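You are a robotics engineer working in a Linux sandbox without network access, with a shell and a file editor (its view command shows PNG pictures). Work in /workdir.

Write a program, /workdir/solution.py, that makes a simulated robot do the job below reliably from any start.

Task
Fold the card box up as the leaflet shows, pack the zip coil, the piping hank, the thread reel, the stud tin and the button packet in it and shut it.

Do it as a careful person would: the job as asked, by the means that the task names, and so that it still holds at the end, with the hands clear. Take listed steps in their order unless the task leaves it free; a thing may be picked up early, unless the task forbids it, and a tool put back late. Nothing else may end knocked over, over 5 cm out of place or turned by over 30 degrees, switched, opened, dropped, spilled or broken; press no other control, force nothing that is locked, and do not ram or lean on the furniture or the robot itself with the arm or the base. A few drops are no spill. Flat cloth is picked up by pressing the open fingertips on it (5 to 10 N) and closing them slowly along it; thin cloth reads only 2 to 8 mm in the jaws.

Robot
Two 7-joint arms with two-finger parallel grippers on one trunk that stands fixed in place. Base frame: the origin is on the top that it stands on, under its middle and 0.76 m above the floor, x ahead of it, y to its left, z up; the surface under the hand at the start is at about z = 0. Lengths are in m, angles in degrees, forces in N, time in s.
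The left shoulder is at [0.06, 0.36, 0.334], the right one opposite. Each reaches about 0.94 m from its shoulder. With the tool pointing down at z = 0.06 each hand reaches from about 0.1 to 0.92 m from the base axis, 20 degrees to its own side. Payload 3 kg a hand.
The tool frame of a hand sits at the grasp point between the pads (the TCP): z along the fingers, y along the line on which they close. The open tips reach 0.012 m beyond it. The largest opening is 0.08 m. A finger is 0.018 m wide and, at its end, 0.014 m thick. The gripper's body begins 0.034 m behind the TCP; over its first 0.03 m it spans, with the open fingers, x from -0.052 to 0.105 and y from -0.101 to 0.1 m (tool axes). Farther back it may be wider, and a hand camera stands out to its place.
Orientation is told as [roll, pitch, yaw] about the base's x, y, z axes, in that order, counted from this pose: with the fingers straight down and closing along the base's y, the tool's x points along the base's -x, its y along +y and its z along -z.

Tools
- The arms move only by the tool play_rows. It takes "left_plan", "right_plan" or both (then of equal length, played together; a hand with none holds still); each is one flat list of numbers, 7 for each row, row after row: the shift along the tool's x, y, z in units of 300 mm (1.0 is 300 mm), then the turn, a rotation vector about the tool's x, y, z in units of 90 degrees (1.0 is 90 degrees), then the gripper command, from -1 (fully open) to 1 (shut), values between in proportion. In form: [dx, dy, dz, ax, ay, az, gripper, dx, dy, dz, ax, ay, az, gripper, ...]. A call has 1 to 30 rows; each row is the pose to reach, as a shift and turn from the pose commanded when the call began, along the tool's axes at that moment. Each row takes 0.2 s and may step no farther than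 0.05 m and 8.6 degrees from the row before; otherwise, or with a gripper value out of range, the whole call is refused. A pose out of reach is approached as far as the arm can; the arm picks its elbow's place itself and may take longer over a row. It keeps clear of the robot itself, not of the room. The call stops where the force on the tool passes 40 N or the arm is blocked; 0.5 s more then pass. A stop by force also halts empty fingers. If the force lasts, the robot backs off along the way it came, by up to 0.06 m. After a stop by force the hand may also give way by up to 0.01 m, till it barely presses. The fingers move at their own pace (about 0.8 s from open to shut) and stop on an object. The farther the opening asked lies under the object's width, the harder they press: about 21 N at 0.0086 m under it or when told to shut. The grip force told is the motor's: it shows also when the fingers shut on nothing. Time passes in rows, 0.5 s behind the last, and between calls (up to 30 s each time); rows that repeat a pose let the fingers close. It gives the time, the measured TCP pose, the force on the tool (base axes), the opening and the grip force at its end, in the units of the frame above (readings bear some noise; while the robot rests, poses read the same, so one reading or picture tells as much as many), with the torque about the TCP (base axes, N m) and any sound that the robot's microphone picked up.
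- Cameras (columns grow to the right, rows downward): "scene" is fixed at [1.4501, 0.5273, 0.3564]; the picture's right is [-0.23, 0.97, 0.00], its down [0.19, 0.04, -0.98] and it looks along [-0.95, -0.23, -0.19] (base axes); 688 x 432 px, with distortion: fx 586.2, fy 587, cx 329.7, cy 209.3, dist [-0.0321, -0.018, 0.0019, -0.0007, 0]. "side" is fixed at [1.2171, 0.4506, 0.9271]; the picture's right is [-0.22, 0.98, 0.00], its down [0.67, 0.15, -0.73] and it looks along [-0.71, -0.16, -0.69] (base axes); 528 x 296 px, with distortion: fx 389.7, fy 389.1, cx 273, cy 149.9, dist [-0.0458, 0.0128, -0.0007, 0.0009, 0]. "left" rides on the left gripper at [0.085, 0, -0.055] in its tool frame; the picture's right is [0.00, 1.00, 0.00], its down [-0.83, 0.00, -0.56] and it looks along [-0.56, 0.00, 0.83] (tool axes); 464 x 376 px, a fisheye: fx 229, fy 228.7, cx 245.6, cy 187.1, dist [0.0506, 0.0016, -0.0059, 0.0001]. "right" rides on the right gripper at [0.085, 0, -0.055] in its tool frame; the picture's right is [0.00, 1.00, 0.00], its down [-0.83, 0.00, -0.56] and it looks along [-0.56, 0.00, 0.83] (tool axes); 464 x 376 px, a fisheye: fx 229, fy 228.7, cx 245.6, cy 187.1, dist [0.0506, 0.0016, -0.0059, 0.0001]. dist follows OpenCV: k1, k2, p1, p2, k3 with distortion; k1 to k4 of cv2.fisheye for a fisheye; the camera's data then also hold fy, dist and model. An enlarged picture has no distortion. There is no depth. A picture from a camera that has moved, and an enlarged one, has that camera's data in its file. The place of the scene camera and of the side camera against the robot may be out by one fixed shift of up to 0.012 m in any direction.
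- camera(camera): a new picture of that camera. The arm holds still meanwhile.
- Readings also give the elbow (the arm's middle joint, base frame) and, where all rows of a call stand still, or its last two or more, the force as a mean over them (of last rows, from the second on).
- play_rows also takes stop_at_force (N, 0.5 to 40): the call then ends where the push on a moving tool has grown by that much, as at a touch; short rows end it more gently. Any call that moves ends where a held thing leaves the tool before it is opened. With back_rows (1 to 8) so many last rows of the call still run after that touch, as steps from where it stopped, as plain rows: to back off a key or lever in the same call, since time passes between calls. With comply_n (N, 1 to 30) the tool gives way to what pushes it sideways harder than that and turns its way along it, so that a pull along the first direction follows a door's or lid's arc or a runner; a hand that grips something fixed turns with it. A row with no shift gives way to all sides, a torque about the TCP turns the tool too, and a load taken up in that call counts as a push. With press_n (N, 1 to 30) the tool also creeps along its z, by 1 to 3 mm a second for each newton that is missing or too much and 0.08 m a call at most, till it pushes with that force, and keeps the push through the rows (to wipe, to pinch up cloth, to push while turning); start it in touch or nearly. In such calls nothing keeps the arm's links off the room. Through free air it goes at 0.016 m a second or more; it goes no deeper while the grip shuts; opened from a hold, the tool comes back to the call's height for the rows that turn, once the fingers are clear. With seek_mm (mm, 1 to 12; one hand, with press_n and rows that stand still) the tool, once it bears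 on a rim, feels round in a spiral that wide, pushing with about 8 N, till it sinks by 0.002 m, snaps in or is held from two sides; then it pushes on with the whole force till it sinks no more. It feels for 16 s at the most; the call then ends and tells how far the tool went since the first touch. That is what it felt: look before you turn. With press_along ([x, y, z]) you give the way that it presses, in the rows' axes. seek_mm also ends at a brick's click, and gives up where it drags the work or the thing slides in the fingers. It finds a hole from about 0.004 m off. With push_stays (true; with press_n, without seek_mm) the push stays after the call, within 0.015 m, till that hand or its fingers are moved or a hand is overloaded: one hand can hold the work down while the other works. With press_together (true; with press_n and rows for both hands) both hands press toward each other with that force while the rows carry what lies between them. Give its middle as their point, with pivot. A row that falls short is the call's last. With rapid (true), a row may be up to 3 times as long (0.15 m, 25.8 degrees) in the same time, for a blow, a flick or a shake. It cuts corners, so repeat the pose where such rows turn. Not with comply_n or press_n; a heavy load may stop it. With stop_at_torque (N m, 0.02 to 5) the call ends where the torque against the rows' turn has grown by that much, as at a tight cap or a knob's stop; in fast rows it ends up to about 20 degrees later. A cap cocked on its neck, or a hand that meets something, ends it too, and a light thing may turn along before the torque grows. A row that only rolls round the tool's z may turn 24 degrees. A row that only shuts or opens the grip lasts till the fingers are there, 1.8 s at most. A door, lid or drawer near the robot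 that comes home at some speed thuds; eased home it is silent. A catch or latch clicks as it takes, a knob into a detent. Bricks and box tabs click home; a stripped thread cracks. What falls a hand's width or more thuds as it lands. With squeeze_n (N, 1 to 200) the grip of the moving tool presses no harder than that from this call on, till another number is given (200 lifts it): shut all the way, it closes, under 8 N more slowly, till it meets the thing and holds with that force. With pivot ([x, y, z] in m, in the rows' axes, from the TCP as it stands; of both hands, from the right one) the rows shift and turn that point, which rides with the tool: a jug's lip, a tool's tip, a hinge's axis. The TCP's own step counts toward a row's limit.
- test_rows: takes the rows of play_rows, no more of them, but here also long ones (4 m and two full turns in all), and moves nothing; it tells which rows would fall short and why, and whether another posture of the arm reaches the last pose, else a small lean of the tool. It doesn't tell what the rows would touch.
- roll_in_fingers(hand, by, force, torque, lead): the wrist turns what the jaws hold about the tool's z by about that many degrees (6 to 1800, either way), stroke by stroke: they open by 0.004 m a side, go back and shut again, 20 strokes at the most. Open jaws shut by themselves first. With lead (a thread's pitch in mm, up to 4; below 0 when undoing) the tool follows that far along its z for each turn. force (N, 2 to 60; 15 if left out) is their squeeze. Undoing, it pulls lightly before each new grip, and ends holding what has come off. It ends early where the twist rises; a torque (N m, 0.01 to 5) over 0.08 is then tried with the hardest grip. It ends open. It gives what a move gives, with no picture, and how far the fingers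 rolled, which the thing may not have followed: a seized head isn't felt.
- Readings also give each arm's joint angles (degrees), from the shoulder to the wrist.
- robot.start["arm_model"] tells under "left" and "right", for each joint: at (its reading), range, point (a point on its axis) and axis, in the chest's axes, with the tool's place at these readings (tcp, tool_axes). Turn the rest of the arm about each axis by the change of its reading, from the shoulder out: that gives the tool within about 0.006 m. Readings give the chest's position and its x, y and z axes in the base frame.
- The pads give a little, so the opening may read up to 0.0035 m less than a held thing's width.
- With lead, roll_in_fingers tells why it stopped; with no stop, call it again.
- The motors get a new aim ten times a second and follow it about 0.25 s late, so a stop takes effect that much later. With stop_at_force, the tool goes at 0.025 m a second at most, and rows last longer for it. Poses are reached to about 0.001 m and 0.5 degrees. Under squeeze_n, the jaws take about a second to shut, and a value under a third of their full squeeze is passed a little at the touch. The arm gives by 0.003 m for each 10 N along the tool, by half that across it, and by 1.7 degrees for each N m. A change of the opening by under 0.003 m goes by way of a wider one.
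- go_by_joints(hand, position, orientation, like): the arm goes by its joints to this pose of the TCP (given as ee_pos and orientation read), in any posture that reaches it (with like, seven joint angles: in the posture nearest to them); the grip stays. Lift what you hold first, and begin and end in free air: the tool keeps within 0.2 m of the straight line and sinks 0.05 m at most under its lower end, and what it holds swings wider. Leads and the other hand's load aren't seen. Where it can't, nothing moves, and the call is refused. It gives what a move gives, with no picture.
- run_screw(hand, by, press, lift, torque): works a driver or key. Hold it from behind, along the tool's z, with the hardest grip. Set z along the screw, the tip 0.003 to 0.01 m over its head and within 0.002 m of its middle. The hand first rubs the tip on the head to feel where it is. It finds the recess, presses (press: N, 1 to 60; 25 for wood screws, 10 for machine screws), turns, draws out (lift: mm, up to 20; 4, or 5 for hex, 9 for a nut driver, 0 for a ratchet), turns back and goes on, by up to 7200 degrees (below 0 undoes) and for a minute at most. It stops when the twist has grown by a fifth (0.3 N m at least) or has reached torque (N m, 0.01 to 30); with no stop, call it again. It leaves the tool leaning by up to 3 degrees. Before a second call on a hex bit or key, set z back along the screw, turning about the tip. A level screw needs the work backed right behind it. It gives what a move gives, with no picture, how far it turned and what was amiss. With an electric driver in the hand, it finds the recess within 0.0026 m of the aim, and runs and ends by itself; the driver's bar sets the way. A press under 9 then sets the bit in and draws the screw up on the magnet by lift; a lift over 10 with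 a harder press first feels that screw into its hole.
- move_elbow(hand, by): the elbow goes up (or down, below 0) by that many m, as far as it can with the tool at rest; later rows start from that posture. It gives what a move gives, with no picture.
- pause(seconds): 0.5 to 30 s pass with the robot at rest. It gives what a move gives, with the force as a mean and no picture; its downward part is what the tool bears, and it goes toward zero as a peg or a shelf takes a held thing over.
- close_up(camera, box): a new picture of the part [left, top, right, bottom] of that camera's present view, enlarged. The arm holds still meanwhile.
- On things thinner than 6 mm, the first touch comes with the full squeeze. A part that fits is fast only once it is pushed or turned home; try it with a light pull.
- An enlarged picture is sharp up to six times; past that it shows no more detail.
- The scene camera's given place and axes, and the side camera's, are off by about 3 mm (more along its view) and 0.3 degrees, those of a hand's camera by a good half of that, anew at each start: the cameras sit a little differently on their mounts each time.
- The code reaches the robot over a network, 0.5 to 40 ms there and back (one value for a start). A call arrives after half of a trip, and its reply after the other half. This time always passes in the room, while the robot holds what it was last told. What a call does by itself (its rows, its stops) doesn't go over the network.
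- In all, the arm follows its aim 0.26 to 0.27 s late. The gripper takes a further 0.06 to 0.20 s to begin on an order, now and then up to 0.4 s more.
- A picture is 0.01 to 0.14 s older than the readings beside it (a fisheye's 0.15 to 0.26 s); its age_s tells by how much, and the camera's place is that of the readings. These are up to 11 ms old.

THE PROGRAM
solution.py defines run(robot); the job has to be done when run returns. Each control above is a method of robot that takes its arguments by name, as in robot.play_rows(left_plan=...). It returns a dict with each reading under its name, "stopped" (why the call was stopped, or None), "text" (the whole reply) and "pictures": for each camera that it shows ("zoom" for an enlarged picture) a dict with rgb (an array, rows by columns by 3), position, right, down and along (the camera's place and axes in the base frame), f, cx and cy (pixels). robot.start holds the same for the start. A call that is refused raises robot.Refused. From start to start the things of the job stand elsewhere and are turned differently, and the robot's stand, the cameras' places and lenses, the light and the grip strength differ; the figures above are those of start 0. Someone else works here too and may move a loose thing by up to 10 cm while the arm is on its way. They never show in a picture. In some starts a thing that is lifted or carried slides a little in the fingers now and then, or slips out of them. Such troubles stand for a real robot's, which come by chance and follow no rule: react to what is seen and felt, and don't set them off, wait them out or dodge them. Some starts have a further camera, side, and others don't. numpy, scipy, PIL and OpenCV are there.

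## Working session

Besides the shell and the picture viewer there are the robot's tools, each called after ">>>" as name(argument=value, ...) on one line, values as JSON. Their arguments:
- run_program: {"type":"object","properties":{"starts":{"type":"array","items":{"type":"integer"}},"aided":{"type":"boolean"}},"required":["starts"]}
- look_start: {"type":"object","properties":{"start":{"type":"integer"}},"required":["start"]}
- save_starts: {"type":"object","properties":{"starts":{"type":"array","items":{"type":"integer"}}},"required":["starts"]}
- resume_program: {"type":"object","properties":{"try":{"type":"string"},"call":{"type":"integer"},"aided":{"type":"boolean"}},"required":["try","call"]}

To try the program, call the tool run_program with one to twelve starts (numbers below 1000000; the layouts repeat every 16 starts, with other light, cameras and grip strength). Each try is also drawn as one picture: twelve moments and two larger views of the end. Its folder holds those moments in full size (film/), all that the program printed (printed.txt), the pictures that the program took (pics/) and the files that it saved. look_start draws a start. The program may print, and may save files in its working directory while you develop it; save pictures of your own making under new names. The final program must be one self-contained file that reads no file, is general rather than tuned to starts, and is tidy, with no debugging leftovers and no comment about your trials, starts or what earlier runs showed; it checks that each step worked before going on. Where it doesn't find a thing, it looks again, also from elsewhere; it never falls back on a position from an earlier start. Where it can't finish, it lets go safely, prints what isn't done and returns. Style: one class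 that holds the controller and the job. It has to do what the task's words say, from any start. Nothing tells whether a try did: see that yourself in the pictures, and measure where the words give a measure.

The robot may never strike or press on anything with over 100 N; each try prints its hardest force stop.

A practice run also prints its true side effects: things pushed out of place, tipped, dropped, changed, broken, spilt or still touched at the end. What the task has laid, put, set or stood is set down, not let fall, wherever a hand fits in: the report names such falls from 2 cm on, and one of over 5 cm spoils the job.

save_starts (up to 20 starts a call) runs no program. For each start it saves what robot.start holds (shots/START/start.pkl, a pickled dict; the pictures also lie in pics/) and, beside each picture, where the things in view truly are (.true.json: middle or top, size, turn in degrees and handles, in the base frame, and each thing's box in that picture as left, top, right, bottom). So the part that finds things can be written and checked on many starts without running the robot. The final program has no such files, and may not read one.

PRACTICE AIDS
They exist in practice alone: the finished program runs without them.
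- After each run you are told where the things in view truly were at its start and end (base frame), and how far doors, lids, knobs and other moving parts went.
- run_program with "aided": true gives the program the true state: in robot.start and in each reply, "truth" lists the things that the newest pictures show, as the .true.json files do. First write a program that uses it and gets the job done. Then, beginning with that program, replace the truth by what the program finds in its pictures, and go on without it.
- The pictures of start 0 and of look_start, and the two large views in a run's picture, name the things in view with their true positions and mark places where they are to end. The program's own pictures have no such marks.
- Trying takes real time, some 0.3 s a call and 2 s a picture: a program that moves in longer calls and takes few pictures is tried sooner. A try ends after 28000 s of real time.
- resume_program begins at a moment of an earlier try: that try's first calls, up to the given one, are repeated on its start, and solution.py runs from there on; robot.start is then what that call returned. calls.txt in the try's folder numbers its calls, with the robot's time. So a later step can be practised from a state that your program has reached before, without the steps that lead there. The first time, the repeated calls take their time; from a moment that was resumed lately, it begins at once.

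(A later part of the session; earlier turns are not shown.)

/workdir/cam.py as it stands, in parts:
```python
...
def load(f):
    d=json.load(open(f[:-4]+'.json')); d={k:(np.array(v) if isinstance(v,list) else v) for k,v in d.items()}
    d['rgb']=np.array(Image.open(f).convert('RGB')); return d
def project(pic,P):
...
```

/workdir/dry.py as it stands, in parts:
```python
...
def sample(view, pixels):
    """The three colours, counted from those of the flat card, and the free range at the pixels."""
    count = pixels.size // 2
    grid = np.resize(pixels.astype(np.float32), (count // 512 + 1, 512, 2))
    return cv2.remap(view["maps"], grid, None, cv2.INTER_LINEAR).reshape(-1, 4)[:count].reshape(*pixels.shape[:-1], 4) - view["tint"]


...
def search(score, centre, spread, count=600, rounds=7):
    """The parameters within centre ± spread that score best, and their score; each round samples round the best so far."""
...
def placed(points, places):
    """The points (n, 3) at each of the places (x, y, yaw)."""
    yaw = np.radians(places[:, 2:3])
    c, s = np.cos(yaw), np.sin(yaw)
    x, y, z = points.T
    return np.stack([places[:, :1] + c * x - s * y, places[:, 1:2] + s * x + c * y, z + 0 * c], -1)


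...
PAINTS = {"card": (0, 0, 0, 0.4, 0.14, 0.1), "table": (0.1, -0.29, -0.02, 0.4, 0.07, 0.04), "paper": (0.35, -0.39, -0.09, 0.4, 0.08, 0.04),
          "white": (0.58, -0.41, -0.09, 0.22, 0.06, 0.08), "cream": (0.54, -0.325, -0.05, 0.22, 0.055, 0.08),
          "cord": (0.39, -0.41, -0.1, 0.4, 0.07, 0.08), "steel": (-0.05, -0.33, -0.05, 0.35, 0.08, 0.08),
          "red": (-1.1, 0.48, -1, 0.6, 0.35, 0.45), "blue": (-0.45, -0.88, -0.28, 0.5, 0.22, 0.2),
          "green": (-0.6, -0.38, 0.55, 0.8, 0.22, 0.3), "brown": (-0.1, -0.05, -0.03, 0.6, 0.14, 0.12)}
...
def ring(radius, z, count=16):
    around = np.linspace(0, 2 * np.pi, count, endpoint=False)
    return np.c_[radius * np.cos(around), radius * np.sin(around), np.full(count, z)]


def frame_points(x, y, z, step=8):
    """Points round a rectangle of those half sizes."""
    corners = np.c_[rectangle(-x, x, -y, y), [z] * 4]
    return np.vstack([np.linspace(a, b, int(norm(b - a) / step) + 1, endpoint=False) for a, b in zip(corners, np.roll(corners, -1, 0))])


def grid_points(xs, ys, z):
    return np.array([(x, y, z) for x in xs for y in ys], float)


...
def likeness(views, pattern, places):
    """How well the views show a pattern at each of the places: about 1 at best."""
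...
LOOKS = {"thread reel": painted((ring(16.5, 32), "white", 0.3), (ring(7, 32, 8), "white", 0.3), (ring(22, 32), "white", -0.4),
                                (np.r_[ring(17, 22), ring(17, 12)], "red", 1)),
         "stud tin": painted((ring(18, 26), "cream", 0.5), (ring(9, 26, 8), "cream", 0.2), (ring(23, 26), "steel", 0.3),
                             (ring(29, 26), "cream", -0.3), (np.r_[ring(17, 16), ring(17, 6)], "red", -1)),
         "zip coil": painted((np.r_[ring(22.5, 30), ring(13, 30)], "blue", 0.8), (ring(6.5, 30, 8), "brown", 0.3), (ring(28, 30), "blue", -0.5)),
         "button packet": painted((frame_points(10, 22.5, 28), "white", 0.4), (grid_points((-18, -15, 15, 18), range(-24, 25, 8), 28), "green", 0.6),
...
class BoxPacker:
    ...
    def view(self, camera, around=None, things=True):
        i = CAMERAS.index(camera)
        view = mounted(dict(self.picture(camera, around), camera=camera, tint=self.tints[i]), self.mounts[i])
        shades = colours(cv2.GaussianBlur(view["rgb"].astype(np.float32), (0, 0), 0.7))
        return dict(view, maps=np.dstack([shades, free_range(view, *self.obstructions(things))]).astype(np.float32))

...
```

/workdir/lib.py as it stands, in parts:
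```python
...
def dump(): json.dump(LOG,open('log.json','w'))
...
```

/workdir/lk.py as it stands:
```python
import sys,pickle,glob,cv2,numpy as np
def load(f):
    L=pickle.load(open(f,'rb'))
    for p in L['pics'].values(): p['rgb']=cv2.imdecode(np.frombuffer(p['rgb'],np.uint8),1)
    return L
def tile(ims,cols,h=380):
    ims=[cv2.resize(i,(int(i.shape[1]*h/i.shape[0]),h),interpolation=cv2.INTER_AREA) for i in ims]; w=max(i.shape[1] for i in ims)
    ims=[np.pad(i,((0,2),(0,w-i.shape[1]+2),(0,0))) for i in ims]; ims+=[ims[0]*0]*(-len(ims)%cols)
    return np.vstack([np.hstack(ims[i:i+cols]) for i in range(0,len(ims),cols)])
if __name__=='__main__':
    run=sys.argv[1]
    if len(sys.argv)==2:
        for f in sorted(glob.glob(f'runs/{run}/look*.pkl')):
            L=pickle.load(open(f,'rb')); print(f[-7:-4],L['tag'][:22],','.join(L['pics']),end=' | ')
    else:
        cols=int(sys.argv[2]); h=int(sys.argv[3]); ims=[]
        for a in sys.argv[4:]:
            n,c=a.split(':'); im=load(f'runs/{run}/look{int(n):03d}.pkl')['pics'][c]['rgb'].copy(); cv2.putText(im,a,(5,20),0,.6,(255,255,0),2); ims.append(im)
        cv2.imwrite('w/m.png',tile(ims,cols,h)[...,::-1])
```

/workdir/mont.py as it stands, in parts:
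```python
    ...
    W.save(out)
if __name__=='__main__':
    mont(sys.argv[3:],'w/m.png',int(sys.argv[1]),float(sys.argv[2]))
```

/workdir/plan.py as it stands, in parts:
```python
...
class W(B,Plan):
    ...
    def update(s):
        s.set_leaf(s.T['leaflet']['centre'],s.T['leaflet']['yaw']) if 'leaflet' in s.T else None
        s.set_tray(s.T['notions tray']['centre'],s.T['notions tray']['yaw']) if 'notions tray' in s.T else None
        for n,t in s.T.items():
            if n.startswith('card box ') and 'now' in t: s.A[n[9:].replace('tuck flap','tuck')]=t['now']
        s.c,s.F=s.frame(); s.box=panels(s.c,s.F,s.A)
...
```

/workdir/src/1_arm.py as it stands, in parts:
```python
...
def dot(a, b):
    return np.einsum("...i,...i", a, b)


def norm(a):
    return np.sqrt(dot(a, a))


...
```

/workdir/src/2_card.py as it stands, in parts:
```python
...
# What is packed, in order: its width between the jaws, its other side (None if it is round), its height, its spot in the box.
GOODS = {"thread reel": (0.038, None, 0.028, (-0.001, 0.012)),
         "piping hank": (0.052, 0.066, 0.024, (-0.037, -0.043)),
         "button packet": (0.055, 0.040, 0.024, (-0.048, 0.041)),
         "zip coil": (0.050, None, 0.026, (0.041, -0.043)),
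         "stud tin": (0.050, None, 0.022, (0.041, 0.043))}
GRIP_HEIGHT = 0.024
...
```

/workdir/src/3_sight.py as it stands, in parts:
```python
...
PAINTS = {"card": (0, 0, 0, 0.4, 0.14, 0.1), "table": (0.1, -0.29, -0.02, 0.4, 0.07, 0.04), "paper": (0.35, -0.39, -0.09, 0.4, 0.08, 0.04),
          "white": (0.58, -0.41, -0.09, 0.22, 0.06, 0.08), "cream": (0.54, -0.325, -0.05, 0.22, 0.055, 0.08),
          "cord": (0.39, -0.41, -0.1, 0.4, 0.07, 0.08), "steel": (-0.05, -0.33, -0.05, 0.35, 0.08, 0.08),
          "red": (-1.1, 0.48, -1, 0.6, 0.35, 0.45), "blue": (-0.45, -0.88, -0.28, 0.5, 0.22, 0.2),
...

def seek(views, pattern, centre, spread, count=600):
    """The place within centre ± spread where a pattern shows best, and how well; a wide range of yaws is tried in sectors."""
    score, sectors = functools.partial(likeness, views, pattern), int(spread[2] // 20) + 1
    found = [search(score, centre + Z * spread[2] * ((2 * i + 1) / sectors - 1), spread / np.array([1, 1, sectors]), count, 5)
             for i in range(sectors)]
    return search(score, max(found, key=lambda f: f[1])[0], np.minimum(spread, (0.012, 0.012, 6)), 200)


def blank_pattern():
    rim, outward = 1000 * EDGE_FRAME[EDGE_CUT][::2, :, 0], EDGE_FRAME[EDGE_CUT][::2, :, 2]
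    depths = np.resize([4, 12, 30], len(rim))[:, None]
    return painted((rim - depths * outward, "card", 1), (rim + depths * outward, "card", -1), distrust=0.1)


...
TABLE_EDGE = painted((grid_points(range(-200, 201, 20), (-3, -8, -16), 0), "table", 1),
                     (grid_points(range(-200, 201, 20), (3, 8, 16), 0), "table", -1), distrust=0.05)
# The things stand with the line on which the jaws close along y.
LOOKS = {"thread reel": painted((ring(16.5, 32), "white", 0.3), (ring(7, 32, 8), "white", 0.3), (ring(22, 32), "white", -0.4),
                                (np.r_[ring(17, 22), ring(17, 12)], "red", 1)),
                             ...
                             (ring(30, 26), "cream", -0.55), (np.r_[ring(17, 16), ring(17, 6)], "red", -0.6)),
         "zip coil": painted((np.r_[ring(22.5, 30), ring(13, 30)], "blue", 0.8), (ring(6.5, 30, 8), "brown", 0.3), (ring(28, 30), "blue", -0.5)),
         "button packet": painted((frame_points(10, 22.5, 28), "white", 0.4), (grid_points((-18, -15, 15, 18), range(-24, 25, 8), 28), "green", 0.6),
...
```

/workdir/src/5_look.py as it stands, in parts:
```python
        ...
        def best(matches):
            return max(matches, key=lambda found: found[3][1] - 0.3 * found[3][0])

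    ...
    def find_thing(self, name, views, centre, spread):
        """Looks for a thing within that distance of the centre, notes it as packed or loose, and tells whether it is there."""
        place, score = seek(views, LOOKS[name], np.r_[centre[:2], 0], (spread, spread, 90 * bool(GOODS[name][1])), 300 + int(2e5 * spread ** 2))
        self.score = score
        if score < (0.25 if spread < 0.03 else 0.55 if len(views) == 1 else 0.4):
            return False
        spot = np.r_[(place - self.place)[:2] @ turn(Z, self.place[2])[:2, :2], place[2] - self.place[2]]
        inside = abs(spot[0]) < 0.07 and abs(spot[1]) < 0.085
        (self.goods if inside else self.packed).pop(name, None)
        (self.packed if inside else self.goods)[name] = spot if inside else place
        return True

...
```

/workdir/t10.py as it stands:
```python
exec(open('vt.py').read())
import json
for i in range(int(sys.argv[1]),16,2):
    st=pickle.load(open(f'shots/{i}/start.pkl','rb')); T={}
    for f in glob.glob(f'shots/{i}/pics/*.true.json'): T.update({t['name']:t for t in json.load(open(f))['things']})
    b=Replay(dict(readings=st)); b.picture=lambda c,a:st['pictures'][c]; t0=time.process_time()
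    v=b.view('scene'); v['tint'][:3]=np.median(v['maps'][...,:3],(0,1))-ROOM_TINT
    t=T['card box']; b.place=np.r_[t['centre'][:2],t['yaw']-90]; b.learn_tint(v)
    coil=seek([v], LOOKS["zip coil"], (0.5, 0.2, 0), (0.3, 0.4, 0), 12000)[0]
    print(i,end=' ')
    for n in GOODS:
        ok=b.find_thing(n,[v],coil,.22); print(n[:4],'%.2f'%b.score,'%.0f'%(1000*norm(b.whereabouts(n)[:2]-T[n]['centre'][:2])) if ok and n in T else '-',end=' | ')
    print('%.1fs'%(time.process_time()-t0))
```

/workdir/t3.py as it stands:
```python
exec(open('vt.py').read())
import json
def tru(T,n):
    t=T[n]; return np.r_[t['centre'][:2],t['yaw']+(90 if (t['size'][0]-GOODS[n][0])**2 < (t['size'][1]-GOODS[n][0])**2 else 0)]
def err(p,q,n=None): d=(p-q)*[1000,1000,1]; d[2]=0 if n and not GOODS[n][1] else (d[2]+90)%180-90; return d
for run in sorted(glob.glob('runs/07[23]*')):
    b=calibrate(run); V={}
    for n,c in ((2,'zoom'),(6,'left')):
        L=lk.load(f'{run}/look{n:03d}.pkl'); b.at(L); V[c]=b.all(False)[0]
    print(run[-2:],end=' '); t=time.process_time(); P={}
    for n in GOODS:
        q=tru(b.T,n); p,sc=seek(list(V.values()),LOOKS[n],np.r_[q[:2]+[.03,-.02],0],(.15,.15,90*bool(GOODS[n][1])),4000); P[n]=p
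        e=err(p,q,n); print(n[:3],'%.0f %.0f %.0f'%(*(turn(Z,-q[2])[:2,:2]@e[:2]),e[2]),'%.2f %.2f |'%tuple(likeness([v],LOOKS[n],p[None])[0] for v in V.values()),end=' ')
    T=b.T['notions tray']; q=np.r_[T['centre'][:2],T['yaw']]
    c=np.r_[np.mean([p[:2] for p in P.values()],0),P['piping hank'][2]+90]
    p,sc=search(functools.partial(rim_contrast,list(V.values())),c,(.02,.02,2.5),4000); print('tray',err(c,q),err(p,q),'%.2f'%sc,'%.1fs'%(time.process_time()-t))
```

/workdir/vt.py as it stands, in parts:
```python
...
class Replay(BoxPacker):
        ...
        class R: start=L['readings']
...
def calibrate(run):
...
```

View /workdir/w/m.png

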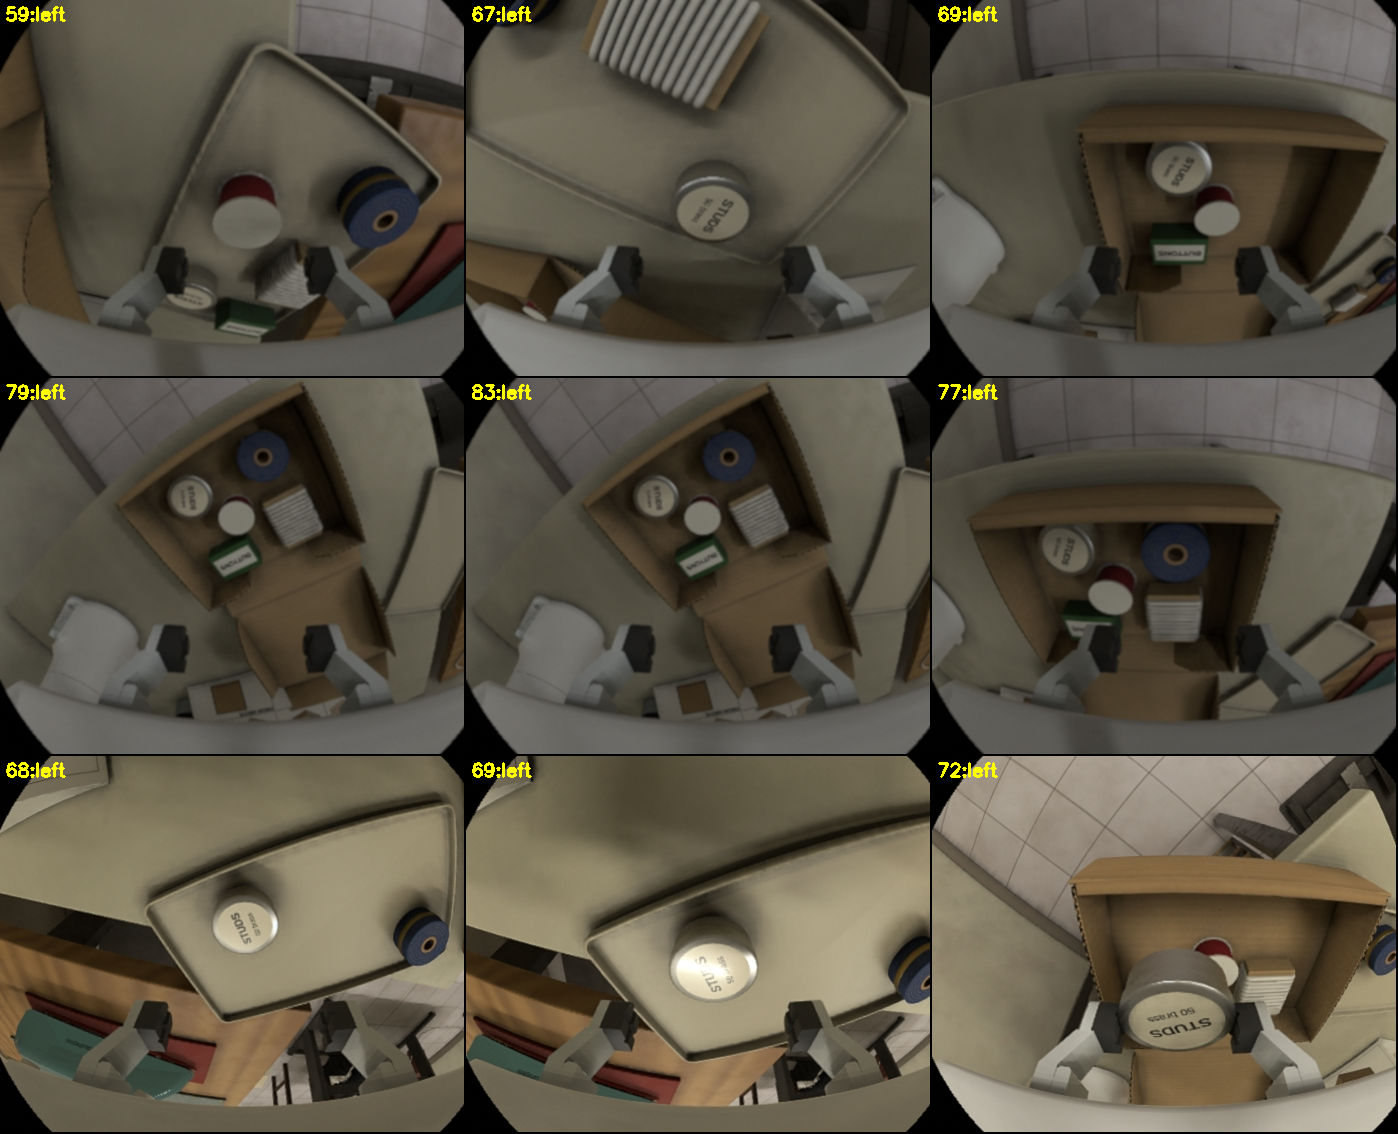

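```bash
cd /workdir; sed -n 20,60p vt.py; cat > g0.py <<'E'
exec(open('t3.py').read().split('for run')[0])
out=[]
for run in sorted(glob.glob('runs/07[2345]*'))[int(sys.argv[1])::2]:
    fs=sorted(glob.glob(run+'/look*.pkl')); new=run[5:8]>'073'
    if not new: b=calibrate(run)
    last=None;k=0
    for f in fs:
        L=pickle.load(open(f,'rb'))
        if 'left' not in L['pics']: continue
        pos=np.array(L['readings']['left_ee_pos']); T=L['truth']
        near=[n for n in GOODS if n in T and norm(pos[:2]-T[n]['centre'][:2])<(.16 if pos[2]>.15 else .1) and T[n]['centre'][2]<.02]
        if not near or pos[2]<.06 or pos[2]>.3 or last is not None and norm(pos-last)<.005: continue
        last=pos; L=lk.load(f)
        if new: b=Replay(L); b.mounts,b.tints=L['mounts'],L['tints']
        b.readings=L['readings']; b.picture=lambda c,a:L['pics']['left']; v=b.view('left',things=False)
        ok={}
        for n in near:
            q=tru(T,n); pts=placed(ring(20,28)/1000,q[None])[0]
            if (sample(v,project(v,pts))[:,3]>norm(pts-v['origin'])).mean()>.9: ok[n]=q
        if ok: v['maps']=v['maps'].astype(np.float16); del v['rgb']; pickle.dump((f,v,ok),open('w/g/%s_%s'%(run[5:],f[-7:]),'wb')); k+=1
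    print(run,k,end='; ')
E
mkdir -p w/g; (timeout 400 python3 g0.py 0 > w/a0.txt 2>&1 & timeout 400 python3 g0.py 1 > w/a1.txt 2>&1; wait); cat w/a0.txt w/a1.txt; ls w/g | wc -l
```

```text
    d=(p[:,0]*q[:,1]-p[:,1]*q[:,0]).sum()/((p*p).sum()+.003); 
    return np.r_[Q.mean(0)-turn(Z,np.degrees(d))[:2,:2]@P.mean(0),yaw+np.degrees(d)],A
def draw(view,state):
    im=view['rgb'].copy(); im[view['maps'][...,3]<2]//=2
    im=cv2.resize(im,None,fx=2,fy=2)
    _,e,ev,p,_=edge_evidence(view,card_poses(state[None]),np.arange(len(EDGE_PANEL)),np.array([-.0007,0,.0007]))
    for q,v in zip(project(view,p),ev.max(1)): cv2.circle(im,tuple(((q*2+.5)*16).astype(int)),32,(0,255,0) if v>.4 else (255,255,0) if v>.1 else (0,200,255) if v>-.1 else (255,0,0),-1,cv2.LINE_AA,4)
    return im

class Replay(BoxPacker):
    def __init__(s,L):
        class R: start=L['readings']
        super().__init__(R); s.T={}
    def at(s,L): s.L=L; s.readings=L['readings']; s.T.update(L['truth'])
    def picture(s,c,around): return s.L['pics']['zoom' if c=='scene' else c]
    def all(s,things=True): return [s.view('scene' if c=='zoom' else c,None,things) for c in s.L['pics'] if c!='scene']
def calibrate(run):
    Ls=[lk.load(f'{run}/look{n:03d}.pkl') for n in (2,3,4,5,6)]; b=Replay(Ls[0])
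    if not Ls[1]['tag'].startswith('survey'): return
    for L in Ls: b.at(L)
    t=b.T['notions tray']; b.tray=(turn(Z,t['yaw']),np.r_[t['centre'][:2],0]); b.goods={n:np.array(b.T[n]['centre']) for n in GOODS}
    place,A=truth(Ls[1]); V=[]
    for L in Ls[1:4]: b.at(L); V+=b.all()
    pts=placed(np.array([(x,y,.003) for x in np.linspace(-.05,.05,9) for y in np.linspace(-.06,.06,9)]),place[None])[0]
    for v in V:
        s=sample(v,project(v,pts)); s=s[s[:,3]>norm(pts-v['origin'])]; v['tint'][:3]+=np.median(s[:,:3],0)
    st,b.mounts,d,sup=fit_card(V,np.r_[place,np.zeros(14)],np.r_[.02,.02,5,[.01]*14],b.mounts,MOUNT_PLAY,(.012,.008,.005,.003,.002,.0015,.0015))
    b.place=st[:3]; b.mount_play=d[17:,17:]*4; return b
def step(b,L):
    b.at(L); b.place=L['place'].copy(); b.angles=dict(L['angles']); A=b.angles
    b.locked=A['inner wall']>80 and A['wall top']>75
    if b.locked: A.update(SPRUNG['inner wall'])
    b.goods={n:np.array(b.T[n]['centre']) for n in GOODS}
    names=[n for n in L['tag'][8:].split(',') if n] if L['tag'].startswith('measure') else []
    if 'floor' in names: names=['back wall']
    if len(names)==1: names+=list(CHAINS.get(names[0],()))+[e for e in EARS if PANELS[e][0]==names[0]]
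    if 'back wall' in names: names+=['lid']
    V=b.all(); return V,names,b.track(V,names)
runs/072_start16 20; runs/072_start18 19; runs/072_start20 19; runs/072_start23 17; runs/072_start25 22; runs/072_start27 21; runs/073_start32 19; runs/073_start34 22; runs/073_start37 23; runs/073_start40 23; runs/073_start44 16; runs/073_start46 9; runs/074_start48 2; runs/074_start50 1; runs/074_start52 1; runs/074_start55 1; runs/074_start57 1; runs/074_start60 1; runs/075_start59 25; runs/075_start63 28; runs/072_start17 18; runs/072_start19 20; runs/072_start21 2; runs/072_start24 16; runs/072_start26 2; runs/072_start29 14; runs/073_start33 22; runs/073_start36 11; runs/073_start39 3; runs/073_start42 23; runs/073_start45 13; runs/073_start47 16; runs/074_start49 2; runs/074_start51 3; runs/074_start53 3; runs/074_start56 1; runs/074_start58 1; runs/074_start61 1; runs/075_start62 29; runs/075_start69 26; 516
```

```bash
cd /workdir; cat > g1.py <<'E'
exec(open('t3.py').read().split('for run')[0])
def bench(n,pat,lik=None,tag='',stride=1):
    lik=lik or likeness; R=[]
    for f in sorted(glob.glob('w/g/*'))[::stride]:
        _,v,ok=pickle.load(open(f,'rb'))
        if n not in ok: continue
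        v['maps']=v['maps'].astype(np.float32); q=ok[n]; sc=lambda p:lik([v],pat,p); ob=bool(GOODS[n][1])
        p,s=search(sc,q+[.003,-.002,0],(.015,.015,15*ob),345,6)
        pf,sf=search(lambda p:np.where(norm(p[:,:2]-q[:2])>.03,sc(p),-1),q,(.15,.15,90*ob),4000,5)
        R.append((s,1000*norm(p[:2]-q[:2]),sf,f[4:-4]))
    S,E,F=(np.array([r[i] for r in R]) for i in range(3))
    print(tag,n,len(R),'true',np.percentile(S,[0,2,5,20,50]).round(2).tolist(),'err',np.percentile(E,[50,95,98,100]).round(1).tolist(),'false',np.percentile(F,[50,80,95,98,100]).round(2).tolist(),'beaten',(F>S).sum(), [r[3] for r in sorted(R)[:3]],flush=True)
    return R
if __name__=='__main__':
    for n in list(GOODS)[int(sys.argv[1])::2]: bench(n,LOOKS[n])
E
(timeout 400 python3 g1.py 0 > w/a0.txt 2>&1 & timeout 400 python3 g1.py 1 > w/a1.txt 2>&1; wait); cat w/a0.txt w/a1.txt; cat > g2.py <<'E'
exec(open('g1.py').read().split('if __name__')[0])
for n,z in (('stud tin',26),('thread reel',32)):
    A=[];ims=[]
    for f in sorted(glob.glob('w/g/*')):
        _,v,ok=pickle.load(open(f,'rb'))
        if n not in ok: continue
        v['maps']=v['maps'].astype(np.float32); q=ok[n]
        p,s=search(lambda p:likeness([v],LOOKS[n],p),q,(.003,.003,0),100,4)
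        if norm(p-q)>.005: p=q
        S=np.array([sample(v,project(v,placed(ring(r,z,24)/1000,p[None])[0]))[:,:3] for r in range(2,33,2)]); A.append(S)
        g=sample(v,project(v,placed(grid_points(np.arange(-40,40,.8),np.arange(-40,40,.8),z)/1000,p[None])[0]))[:,0].reshape(100,100); ims.append(np.dstack([np.clip(150+130*(g-S[7,:,0].mean()),0,255).astype(np.uint8)]*3))
    A=np.array(A); ref=A[:,7].mean(1); np.set_printoptions(precision=2); print(n,'ref',ref.mean(0),ref.std(0),ref.min(0),ref.max(0)); D=A-ref[:,None,None]
    for r,d in zip(range(2,33,2),D.swapaxes(0,1)): print(r,np.percentile(d[...,0],[10,30,50,70,90]),d[...,1].mean().round(2),d[...,1].std().round(2))
    if z==26: cv2.imwrite('w/m.png',lk.tile(ims[::2][:126],14,100))
E
timeout 300 python3 g2.py
```

```text
 thread reel 316 true [0.01, 0.02, 0.02, 0.03, 0.58] err [1.6, 20.0, 23.0, 26.8] false [0.23, 0.33, 0.36, 0.43, 0.73] beaten 74 ['073_start37_092', '072_start19_080', '072_start25_092']
 button packet 236 true [0.01, 0.01, 0.01, 0.01, 0.49] err [2.5, 20.8, 22.2, 34.0] false [0.25, 0.3, 0.34, 0.36, 0.38] beaten 95 ['075_start59_088', '075_start59_089', '073_start33_092']
 stud tin 184 true [-0.01, 0.02, 0.06, 0.33, 0.56] err [2.2, 19.2, 22.4, 26.8] false [0.4, 0.46, 0.52, 0.57, 0.63] beaten 50 ['075_start63_094', '075_start59_094', '075_start62_089']
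 piping hank 263 true [0.09, 0.1, 0.13, 0.26, 0.83] err [2.6, 23.5, 27.2, 32.4] false [0.36, 0.45, 0.51, 0.56, 0.62] beaten 84 ['075_start62_084', '075_start59_076', '073_start40_073']
 zip coil 182 true [0.01, 0.2, 0.41, 0.88, 0.97] err [1.3, 3.1, 20.3, 24.3] false [0.28, 0.29, 0.36, 0.4, 0.42] beaten 9 ['072_start23_084', '072_start17_107', '075_start59_094']
stud tin ref [ 0.39 -0.32 -0.04] [0.25 0.07 0.07] [-0.78 -0.5  -0.18] [0.96 0.11 0.51]
2 [-0.42 -0.27 -0.15 -0.03  0.03] -0.01 0.03
4 [-0.42 -0.23 -0.08 -0.    0.04] -0.01 0.03
6 [-0.36 -0.2  -0.09 -0.01  0.04] -0.01 0.04
8 [-0.33 -0.19 -0.08 -0.01  0.05] -0.0 0.04
10 [-0.31 -0.16 -0.04  0.    0.06] -0.0 0.04
12 [-0.3  -0.11 -0.01  0.01  0.08] 0.0 0.04
14 [-0.17 -0.03 -0.    0.02  0.1 ] 0.0 0.04
16 [-0.12 -0.01  0.    0.02  0.11] 0.0 0.04
18 [-0.18 -0.05  0.    0.02  0.11] -0.01 0.05
20 [-0.52 -0.31 -0.15 -0.01  0.11] -0.01 0.07
22 [-0.75 -0.61 -0.44 -0.19  0.14] -0.02 0.09
24 [-0.94 -0.73 -0.57 -0.38  0.04] 0.02 0.12
26 [-1.41 -0.97 -0.7  -0.48 -0.15] 0.12 0.19
28 [-1.68 -1.1  -0.77 -0.53 -0.29] 0.19 0.22
30 [-1.67 -1.1  -0.77 -0.51 -0.27] 0.19 0.22
32 [-1.66 -1.06 -0.73 -0.48 -0.25] 0.19 0.23
thread reel ref [ 0.26 -0.3  -0.06] [0.44 0.19 0.07] [-1.1  -0.48 -0.18] [0.79 0.2  0.55]
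2 [-0.16 -0.    0.    0.01  0.09] -0.0 0.05
4 [-0.1  -0.    0.    0.01  0.09] -0.0 0.05
6 [-0.06 -0.01  0.    0.01  0.11] -0.0 0.05
8 [-0.06 -0.01  0.    0.01  0.11] 0.0 0.05
10 [-0.07 -0.01  0.    0.01  0.12] 0.0 0.05
12 [-0.07 -0.01  0.    0.01  0.13] 0.0 0.05
14 [-0.08 -0.01  0.    0.01  0.13] 0.0 0.05
16 [-0.09 -0.01  0.    0.01  0.13] -0.0 0.05
18 [-0.33 -0.13 -0.06 -0.01  0.08] 0.02 0.07
20 [-1.19 -0.71 -0.46 -0.26  0.03] 0.17 0.22
22 [-1.63 -1.04 -0.65 -0.41  0.02] 0.27 0.29
24 [-1.62 -1.01 -0.63 -0.4   0.02] 0.27 0.29
26 [-1.53 -0.95 -0.6  -0.39  0.04] 0.24 0.27
28 [-1.45 -0.88 -0.58 -0.38  0.06] 0.23 0.25
30 [-1.39 -0.84 -0.56 -0.37  0.08] 0.21 0.24
32 [-1.32 -0.79 -0.55 -0.35  0.09] 0.2 0.23
```

```bash
cd /workdir; python3 - <<'E'
import glob,pickle,collections,os
c=collections.Counter()
for f in glob.glob('w/g/*'):
    src=pickle.load(open(f,'rb'))[0]; L=pickle.load(open(src,'rb')); t=L['tag'].split()[0]; hold=L['readings']['left_grasp_force']>3; c[t,hold]+=1
    if t in('measure','peak') or hold: os.remove(f)
print(c)
E
timeout 200 python3 g2.py | grep -v '^[0-9]' ; (timeout 400 python3 g1.py 0 > w/a0.txt 2>&1 & timeout 400 python3 g1.py 1 > w/a1.txt 2>&1; wait); cat w/a0.txt w/a1.txt
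```

```text
Counter({('pick', False): 103, ('measure', False): 79, ('carry', True): 76, ('peak', False): 67, ('thing', False): 53, ('survey', False): 38, ('measure', True): 25, ('confirm', False): 23, ('packed', False): 19, ('locate', False): 17, ('confirm', True): 13, ('peak', True): 3})
stud tin ref [ 0.5  -0.33 -0.05] [0.15 0.04 0.01] [ 0.14 -0.5  -0.12] [ 0.96 -0.18 -0.02]
thread reel ref [ 0.56 -0.41 -0.09] [0.09 0.02 0.01] [ 0.26 -0.44 -0.12] [ 0.79 -0.32 -0.06]
 thread reel 114 true [0.22, 0.38, 0.47, 0.57, 0.66] err [1.2, 3.1, 3.6, 4.3] false [0.31, 0.35, 0.41, 0.66, 0.73] beaten 3 ['073_start32_071', '075_start62_001', '075_start59_059']
 button packet 89 true [0.29, 0.34, 0.38, 0.62, 0.73] err [1.4, 3.8, 6.8, 10.6] false [0.29, 0.31, 0.35, 0.36, 0.37] beaten 0 ['072_start29_006', '073_start40_006', '072_start24_006']
 stud tin 112 true [0.22, 0.27, 0.31, 0.44, 0.64] err [2.0, 4.1, 12.9, 26.8] false [0.42, 0.47, 0.52, 0.56, 0.63] beaten 15 ['075_start63_069', '075_start69_076', '075_start63_068']
 piping hank 154 true [0.45, 0.53, 0.56, 0.82, 0.97] err [1.9, 4.0, 4.5, 7.0] false [0.36, 0.45, 0.49, 0.53, 0.57] beaten 0 ['075_start59_062', '073_start44_063', '075_start69_067']
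 zip coil 141 true [0.69, 0.8, 0.84, 0.9, 0.99] err [1.4, 2.6, 3.1, 3.8] false [0.27, 0.29, 0.34, 0.36, 0.37] beaten 0 ['073_start33_006', '072_start24_080', '073_start44_069']
```

View /workdir/w/m.png

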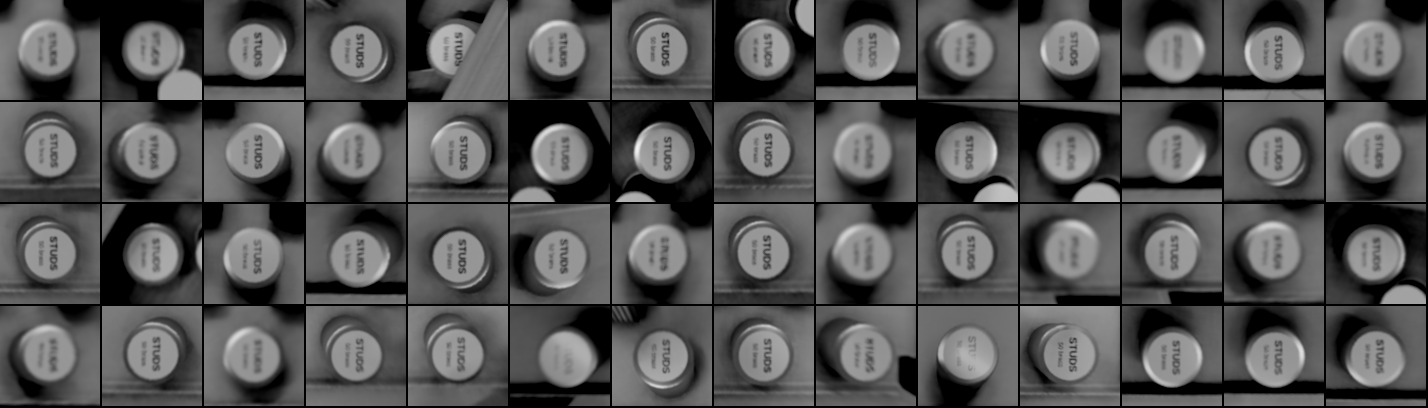

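```bash
cd /workdir; cat > g3.py <<'E'
exec(open('g1.py').read().split('if __name__')[0])
def painted(*parts, distrust=0.6, shade=0.45):
    points, paints, weights = (np.concatenate(column) for column in zip(*[
        (points / 1000, np.tile(PAINTS[paint], (len(points), 1)), np.full(len(points), weight / len(points))) for points, paint, weight in parts]))
    return points, paints, weights, distrust * (weights < 0), len(parts[0][0]), shade
def lik(views, pattern, places):
    (points, paints, weights, unseen, first, shade), score = pattern, 0
    points = placed(points, places)
    for view in views:
        values = sample(view, project(view, points))
        misfit = values[..., :3] - paints[:, :3]
        misfit[..., 0] -= np.clip(misfit[:, :first, 0].mean(1, keepdims=True), -shade, shade)
        misfit /= paints[:, 3:]
        score += np.where(values[..., 3] > norm(points - view["origin"]), np.exp(-dot(misfit, misfit) / 2), unseen) @ weights
    return score / len(views)
PAINTS.update(cream=(.5,-.33,-.05,.15,.075,.08),print=(.2,-.335,-.05,.13,.075,.08),white=(.56,-.41,-.09,.18,.065,.08))
red=np.r_[ring(17,16),ring(17,6)]; text=np.r_[ring(3,26,6),ring(6,26,10),ring(9,26,14)]
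V=[('stud tin',painted((ring(17.5,26),'cream',.6),(text,'print',.5),(ring(23,26),'steel',.25),(ring(29,26),'cream',-.7),(red,'red',-.6),shade=.35)),
('stud tin',painted((ring(17.5,26),'cream',.6),(ring(12,26),'cream',.2),(text,'print',.4),(ring(23,26),'steel',.25),(ring(22,26),'cream',-.2),(ring(29,26),'cream',-.8),(ring(17.5,26),'print',-.4),(red,'red',-.7),shade=.35)),
('stud tin',painted((ring(17.5,26),'cream',.5),(ring(12,26),'cream',.2),(text,'print',.7),(ring(23,26),'steel',.25),(ring(22,26),'cream',-.2),(np.r_[ring(28,26),ring(32,26)],'cream',-1.),(ring(17.5,26),'print',-.7),(red,'red',-.7),shade=.35)),
('thread reel',painted((ring(16.5, 32), "white", 0.3), (ring(7, 32, 8), "white", 0.3), (ring(22, 32), "white", -0.5),(np.r_[ring(17, 22), ring(17, 12)], "red", 1),shade=.35)),
('thread reel',painted((ring(16, 32), "white", 0.4), (ring(7, 32, 8), "white", 0.3), (ring(22, 32), "white", -0.7),(text+6*Z,'print',-.4),(np.r_[ring(17, 22), ring(17, 12)], "red", .9),shade=.35)),
('button packet',painted((frame_points(10, 22.5, 28), "white", 0.4), (grid_points((-18, -15, 15, 18), range(-24, 25, 8), 28), "green", 0.6),(frame_points(23, 30.5, 28), "green", -0.3), (frame_points(26, 33, 28), "white", -0.35),shade=.35)),
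('piping hank',painted((np.r_[frame_points(25, 22, 28, 3), grid_points(range(-18, 19, 3), (0,), 28)], "cord", 0.7),(grid_points((-30.5, 30.5), range(-21, 22, 6), 25), "brown", 0.5),(frame_points(37, 29, 27), "brown", -0.2), (frame_points(31, 30, 28), "cord", -0.4),shade=.35)),
('zip coil',painted((np.r_[ring(22.5, 30), ring(13, 30)], "blue", 0.8), (ring(6.5, 30, 8), "brown", 0.3), (ring(28, 30), "blue", -0.5),shade=.35))]
if __name__=='__main__':
  for k,(n,p) in list(enumerate(V))[int(sys.argv[1])::2]: bench(n,p,lik,k)
E
(timeout 400 python3 g3.py 0 > w/a0.txt 2>&1 & timeout 400 python3 g3.py 1 > w/a1.txt 2>&1; wait); sort w/a0.txt w/a1.txt
```

```text
0 stud tin 112 true [0.33, 0.44, 0.51, 0.73, 0.86] err [1.8, 3.4, 3.7, 23.7] false [0.48, 0.53, 0.57, 0.62, 0.66] beaten 4 ['075_start62_057', '075_start63_069', '072_start17_090']
1 stud tin 112 true [0.24, 0.49, 0.54, 0.77, 0.93] err [2.0, 3.5, 3.8, 4.0] false [0.4, 0.46, 0.55, 0.63, 0.76] beaten 2 ['075_start62_057', '075_start63_069', '072_start17_090']
2 stud tin 112 true [0.22, 0.47, 0.56, 0.75, 0.94] err [1.8, 3.5, 3.7, 4.0] false [0.35, 0.41, 0.49, 0.56, 0.64] beaten 1 ['075_start62_057', '075_start63_069', '075_start69_076']
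3 thread reel 114 true [0.43, 0.52, 0.57, 0.59, 0.71] err [1.2, 2.8, 3.1, 4.1] false [0.3, 0.32, 0.38, 0.48, 0.6] beaten 0 ['075_start59_001', '075_start59_059', '073_start32_071']
4 thread reel 114 true [0.47, 0.56, 0.66, 0.68, 0.79] err [1.3, 3.0, 3.1, 4.0] false [0.3, 0.32, 0.35, 0.48, 0.54] beaten 0 ['075_start59_059', '075_start59_001', '073_start32_071']
5 button packet 89 true [0.27, 0.35, 0.47, 0.68, 0.75] err [1.4, 3.2, 4.0, 6.4] false [0.37, 0.39, 0.4, 0.4, 0.43] beaten 3 ['072_start29_006', '073_start40_006', '072_start24_006']
6 piping hank 154 true [0.38, 0.41, 0.43, 0.84, 0.98] err [2.0, 4.1, 4.7, 11.6] false [0.37, 0.45, 0.49, 0.54, 0.58] beaten 1 ['072_start18_067', '075_start59_062', '073_start34_066']
7 zip coil 141 true [0.65, 0.86, 0.89, 0.95, 1.01] err [1.4, 2.6, 3.0, 3.8] false [0.27, 0.29, 0.37, 0.39, 0.41] beaten 0 ['075_start59_071', '073_start33_006', '073_start32_006']
```

```bash
cd /workdir; python3 - <<'E'
p='src/3_sight.py'; s=open(p).read()
a=s.index("def painted("); b=s.index("def seek(")
s=s[:a]+'''def painted(*parts, distrust=0.6, shade=0.35):
    """A pattern to look for. Each part has points (mm), their paint and a weight, negative where that paint must not be.

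    `distrust` is how much such points count against the pattern while they are out of sight. The whole may be lighter or
    darker by up to `shade`, which is judged by the first part.
    """
    points, paints, weights = (np.concatenate(column) for column in zip(*[
        (points / 1000, np.tile(PAINTS[paint], (len(points), 1)), np.full(len(points), weight / len(points))) for points, paint, weight in parts]))
    return points, paints, weights, distrust * (weights < 0), len(parts[0][0]), shade


def likeness(views, pattern, places):
    """How well the views show a pattern at each of the places: about 1 at best."""
    (points, paints, weights, unseen, first, shade), score = pattern, 0
    points = placed(points, places)
    for view in views:
        values = sample(view, project(view, points))
        shown, misfit = values[..., 3] > norm(points - view["origin"]), values[..., :3] - paints[:, :3]
        misfit[..., 0] -= np.clip((misfit[..., 0] * shown)[:, :first].mean(1, keepdims=True), -shade, shade)
        misfit /= paints[:, 3:]
        score += np.where(shown, np.exp(-dot(misfit, misfit) / 2), unseen) @ weights
    return score / len(views)


'''+s[b:]
s=s.replace("distrust=0.1)","distrust=0.1, shade=0)").replace("distrust=0.05)","distrust=0.05, shade=0)")
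s=s.replace('''"white": (0.58, -0.41, -0.09, 0.22, 0.06, 0.08), "cream": (0.54, -0.325, -0.05, 0.22, 0.055, 0.08),
''','''"white": (0.56, -0.41, -0.09, 0.18, 0.065, 0.08), "cream": (0.5, -0.33, -0.05, 0.15, 0.075, 0.08),
          "letters": (0.2, -0.335, -0.05, 0.13, 0.075, 0.08),
''')
a=s.index('LOOKS = {"thread reel"'); b=s.index('         "zip coil": painted')
s=s[:a]+'''LOOKS = {"thread reel": painted((ring(16, 32), "white", 0.4), (ring(7, 32, 8), "white", 0.3), (ring(22, 32), "white", -0.7),
                                (LETTERING + 6 * Z, "letters", -0.4), (FLANK, "red", 0.9)),
         "stud tin": painted((ring(17.5, 26), "cream", 0.5), (ring(12, 26), "cream", 0.2), (LETTERING, "letters", 0.7),
                             (ring(17.5, 26), "letters", -0.7), (ring(23, 26), "steel", 0.25), (ring(22, 26), "cream", -0.2),
                             (np.r_[ring(28, 26), ring(32, 26)], "cream", -1), (FLANK - 6 * Z, "red", -0.7)),
'''+s[b:]
s=s.replace("# The things stand with the line","LETTERING, FLANK = np.r_[ring(3, 26, 6), ring(6, 26, 10), ring(9, 26, 14)], np.r_[ring(17, 22), ring(17, 12)]\n# The things stand with the line")
s=s.replace('(frame_points(26, 33, 28), "white", -0.35)','(frame_points(26, 33, 28), "white", -0.45)')
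open(p,'w').write(s)
p='src/5_look.py'; s=open(p).read()
s=s.replace("(0.25 if spread < 0.03 else 0.55 if len(views) == 1 else 0.4)","(0.34 if spread < 0.03 else 0.55 if len(views) == 1 else 0.42)")
open(p,'w').write(s)
E
(timeout 400 python3 t10.py 0 > w/a0.txt 2>&1 & timeout 400 python3 t10.py 1 > w/a1.txt 2>&1; wait); cat w/a0.txt w/a1.txt; timeout 300 python3 t3.py | cut -c1-170
```

```text
0 thre 0.89 17 | pipi 0.81 10 | butt 0.38 - | zip  0.53 - | stud 0.63 17 | 2.2s
2 thre 1.03 10 | pipi 0.96 8 | butt 0.74 11 | zip  0.86 10 | stud 1.13 11 | 2.1s
4 thre 1.04 5 | pipi 0.89 4 | butt 0.68 4 | zip  0.85 3 | stud 1.06 3 | 1.9s
6 thre 1.14 13 | pipi 0.86 10 | butt 0.58 10 | zip  0.74 11 | stud 0.96 11 | 1.8s
8 thre 1.08 6 | pipi 0.94 3 | butt 0.70 5 | zip  0.82 4 | stud 1.05 6 | 1.8s
10 thre 1.08 12 | pipi 0.75 7 | butt 0.36 - | zip  0.54 - | stud 0.66 14 | 1.7s
12 thre 0.97 8 | pipi 0.89 7 | butt 0.67 8 | zip  0.68 9 | stud 1.09 8 | 2.1s
14 thre 1.16 12 | pipi 0.98 11 | butt 0.66 13 | zip  0.66 12 | stud 1.01 13 | 2.0s
1 thre 1.08 3 | pipi 0.86 7 | butt 0.37 - | zip  0.69 3 | stud 1.07 4 | 2.1s
3 thre 1.02 8 | pipi 0.82 12 | butt 0.66 8 | zip  0.62 10 | stud 1.04 9 | 2.1s
5 thre 1.09 12 | pipi 1.01 7 | butt 0.77 13 | zip  0.73 14 | stud 1.04 13 | 2.1s
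7 thre 0.99 6 | pipi 0.99 12 | butt 0.66 5 | zip  0.79 7 | stud 1.12 5 | 1.9s
9 thre 1.10 3 | pipi 0.77 4 | butt 0.60 2 | zip  0.82 1 | stud 0.94 1 | 1.8s
11 thre 1.09 13 | pipi 0.84 11 | butt 0.43 - | zip  0.78 12 | stud 0.99 12 | 1.8s
13 thre 1.03 4 | pipi 1.00 4 | butt 0.68 4 | zip  0.80 4 | stud 1.06 4 | 2.0s
15 thre 1.13 4 | pipi 0.97 3 | butt 0.66 6 | zip  0.70 3 | stud 0.88 6 | 2.0s
16 thr -1 -1 0 1.24 0.73 | pip 1 1 -0 0.95 0.96 | but 0 -1 -0 0.69 0.35 | zip -2 0 0 0.66 0.83 | stu -0 1 0 0.73 0.72 | tray [ 6.2 -4.4 -0.4] [ 3.9 -1.  -0.3] 0.57 1.8s
17 thr 0 -1 0 1.24 0.90 | pip -0 -3 1 0.80 1.06 | but -1 0 0 0.76 0.74 | zip 1 -1 0 0.81 0.90 | stu 1 -1 0 1.04 0.98 | tray [-5.1  2.5  0.5] [1.1 0.1 0.1] 0.63 1.9s
18 thr 0 -0 0 1.14 0.69 | pip -0 1 1 0.94 1.05 | but 0 -1 0 0.70 0.60 | zip -1 -0 0 0.72 0.95 | stu -0 1 0 0.94 0.96 | tray [ 6.2 -2.6  1.3] [1.4 0.6 0.6] 0.55 1.8s
19 thr -1 -3 0 1.20 0.88 | pip -2 -1 0 0.82 1.05 | but -2 2 0 0.74 0.76 | zip -1 -2 0 0.79 0.89 | stu -1 -2 0 0.99 0.92 | tray [-6.7  1.2  0. ] [-0.3 -0.9  0.6] 0.62 1.9s
20 thr 0 -0 0 1.07 0.66 | pip 0 1 -0 0.98 1.02 | but 1 -1 -1 0.72 0.66 | zip -0 1 0 0.85 1.01 | stu 0 2 0 1.03 1.01 | tray [ 6.4 -3.8 -0.5] [-0.5 -1.2 -0.4] 0.67 1.8s
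21 thr 0 -1 0 1.22 0.86 | pip -1 -2 -1 0.93 0.95 | but -2 -0 -0 0.81 0.83 | zip -1 -1 0 0.88 0.91 | stu -1 -0 0 1.04 0.64 | tray [-6.3  1.7 -0.7] [ 0.2 -1.2 -0.3] 0.67 1.
23 thr -1 -1 0 1.08 0.83 | pip -0 -1 0 0.92 1.03 | but -0 1 0 0.76 0.75 | zip -1 -1 0 0.74 0.87 | stu -2 -0 0 1.02 0.88 | tray [-7.2 -0.7  0.1] [-1.   0.8 -0.1] 0.69 1.9s
24 thr -1 0 0 1.10 0.72 | pip 0 2 0 0.87 0.85 | but -0 1 1 0.76 0.30 | zip -1 1 0 0.86 0.90 | stu -2 0 0 1.02 0.95 | tray [ 7.1 -2.3 -0.7] [ 0.7  1.3 -0.5] 0.57 2.0s
25 thr -0 -0 0 1.09 0.64 | pip 1 3 -0 0.83 1.03 | but 1 -2 -0 0.75 0.32 | zip -0 0 0 0.80 0.79 | stu 1 1 0 0.95 0.52 | tray [ 5.9 -4.3 -0.2] [-10.4  -0.1   0.3] 0.48 1.9s
26 thr -1 -1 0 1.26 0.68 | pip 0 0 -0 0.81 0.95 | but -0 0 0 0.81 0.58 | zip -1 1 0 0.86 0.95 | stu -1 1 0 1.05 1.01 | tray [ 7.4 -2.1 -0. ] [2.5 1.2 0.1] 0.65 1.9s
27 thr -0 0 0 1.19 0.69 | pip 0 1 -0 0.83 1.06 | but 2 1 -0 0.82 0.83 | zip -2 0 0 0.84 0.92 | stu -0 1 0 1.04 1.00 | tray [ 4.1 -6.4 -0. ] [ 0.6 -0.7 -0.1] 0.75 1.8s
29 thr -2 -2 0 1.13 0.67 | pip -2 3 0 0.89 0.77 | but -5 -1 0 0.80 0.25 | zip -2 -1 0 0.69 0.93 | stu -1 -1 0 0.81 0.76 | tray [6.3 3.8 0.1] [-0.5  3.7 -0.1] 0.62 1.9s
32 thr -2 -2 0 1.14 0.73 | pip -0 2 1 0.85 0.93 | but -0 1 0 0.72 0.53 | zip -1 -0 0 0.88 0.83 | stu -1 1 0 1.02 1.01 | tray [ 7.4 -4.   0.8] [ 2.6  0.  -0.1] 0.64 1.7s
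33 thr 0 -1 0 1.08 0.84 | pip -1 -4 0 0.93 0.93 | but -2 1 0 0.79 0.75 | zip -0 -1 0 0.92 0.66 | stu -1 -1 0 0.99 1.02 | tray [-5.8  2.3  0.4] [-0.5 -0.7  0.3] 0.58 1.7s
34 thr -0 0 0 1.11 0.66 | pip 1 2 -0 0.93 1.07 | but 1 -0 0 0.73 0.64 | zip -1 0 0 0.76 0.98 | stu -1 1 0 1.00 1.01 | tray [ 6.7 -4.2 -0.1] [ 0.8 -1.1  0. ] 0.59 1.9s
36 thr -1 -1 0 1.29 0.67 | pip -0 2 -1 0.86 1.00 | but 1 -0 -0 0.79 0.69 | zip -0 -0 0 0.93 1.00 | stu -0 0 0 1.00 0.99 | tray [ 7.  -2.9 -0.6] [ 1.5  0.1 -0.4] 0.68 1.8s
37 thr 0 1 0 1.11 0.85 | pip 0 -1 0 0.89 1.07 | but 0 2 -1 0.78 0.74 | zip -2 1 0 0.93 0.77 | stu -1 1 0 0.97 1.02 | tray [-7.1  3.5  0.3] [-0.2  1.6 -0.2] 0.57 1.9s
39 thr -0 -2 0 1.20 0.68 | pip -3 -2 0 0.88 1.00 | but -3 2 0 0.70 0.70 | zip -0 -3 0 0.68 0.91 | stu -2 -2 0 1.01 0.76 | tray [-6.2 -2.4  0.1] [ 0.4 -1.   0.1] 0.62 2.0s
40 thr 1 -1 0 1.10 0.77 | pip 0 1 0 0.92 0.99 | but 0 -0 1 0.69 0.30 | zip -1 -1 0 0.84 0.88 | stu 0 -0 0 1.03 1.01 | tray [ 5.6 -1.9 -0.5] [-0.5  1.3 -0.5] 0.58 1.6s
42 thr -0 -0 0 1.16 0.65 | pip 1 2 1 0.53 0.93 | but -0 0 -0 0.63 0.37 | zip -2 -0 0 0.78 0.89 | stu -1 1 0 1.00 1.01 | tray [ 7.9 -2.1  1.3] [2.9 1.7 0.2] 0.61 1.7s
44 thr -0 0 0 1.19 0.72 | pip 1 1 0 0.82 1.02 | but -0 -1 1 0.78 0.38 | zip -0 0 0 0.83 1.01 | stu 1 0 0 1.04 0.94 | tray [5.2 4.5 0.3] [-0.1  0.5  0.5] 0.55 1.7s
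45 thr -1 -2 0 1.26 0.63 | pip -1 5 0 0.89 0.88 | but -1 0 1 0.81 0.23 | zip -2 -1 0 0.72 0.96 | stu -0 1 0 0.80 0.81 | tray [7.7 3.  0.1] [1.5 2.3 0.3] 0.58 1.7s
46 thr -0 1 0 1.11 0.69 | pip 1 -2 -0 0.87 0.98 | but 1 0 -0 0.82 0.76 | zip -0 0 0 0.84 0.91 | stu -1 0 0 0.99 0.90 | tray [-7.  -0.5 -0.5] [-0.2  2.  -0.1] 0.69 1.7s
47 thr 1 0 0 1.10 0.66 | pip 1 0 1 0.68 0.97 | but -1 -5 -1 0.81 0.19 | zip 2 1 0 0.68 0.95 | stu 3 -1 0 0.87 0.32 | tray [ 5.2 -0.   1. ] [ 0.5 -1.5  0.4] 0.54 1.6s
```

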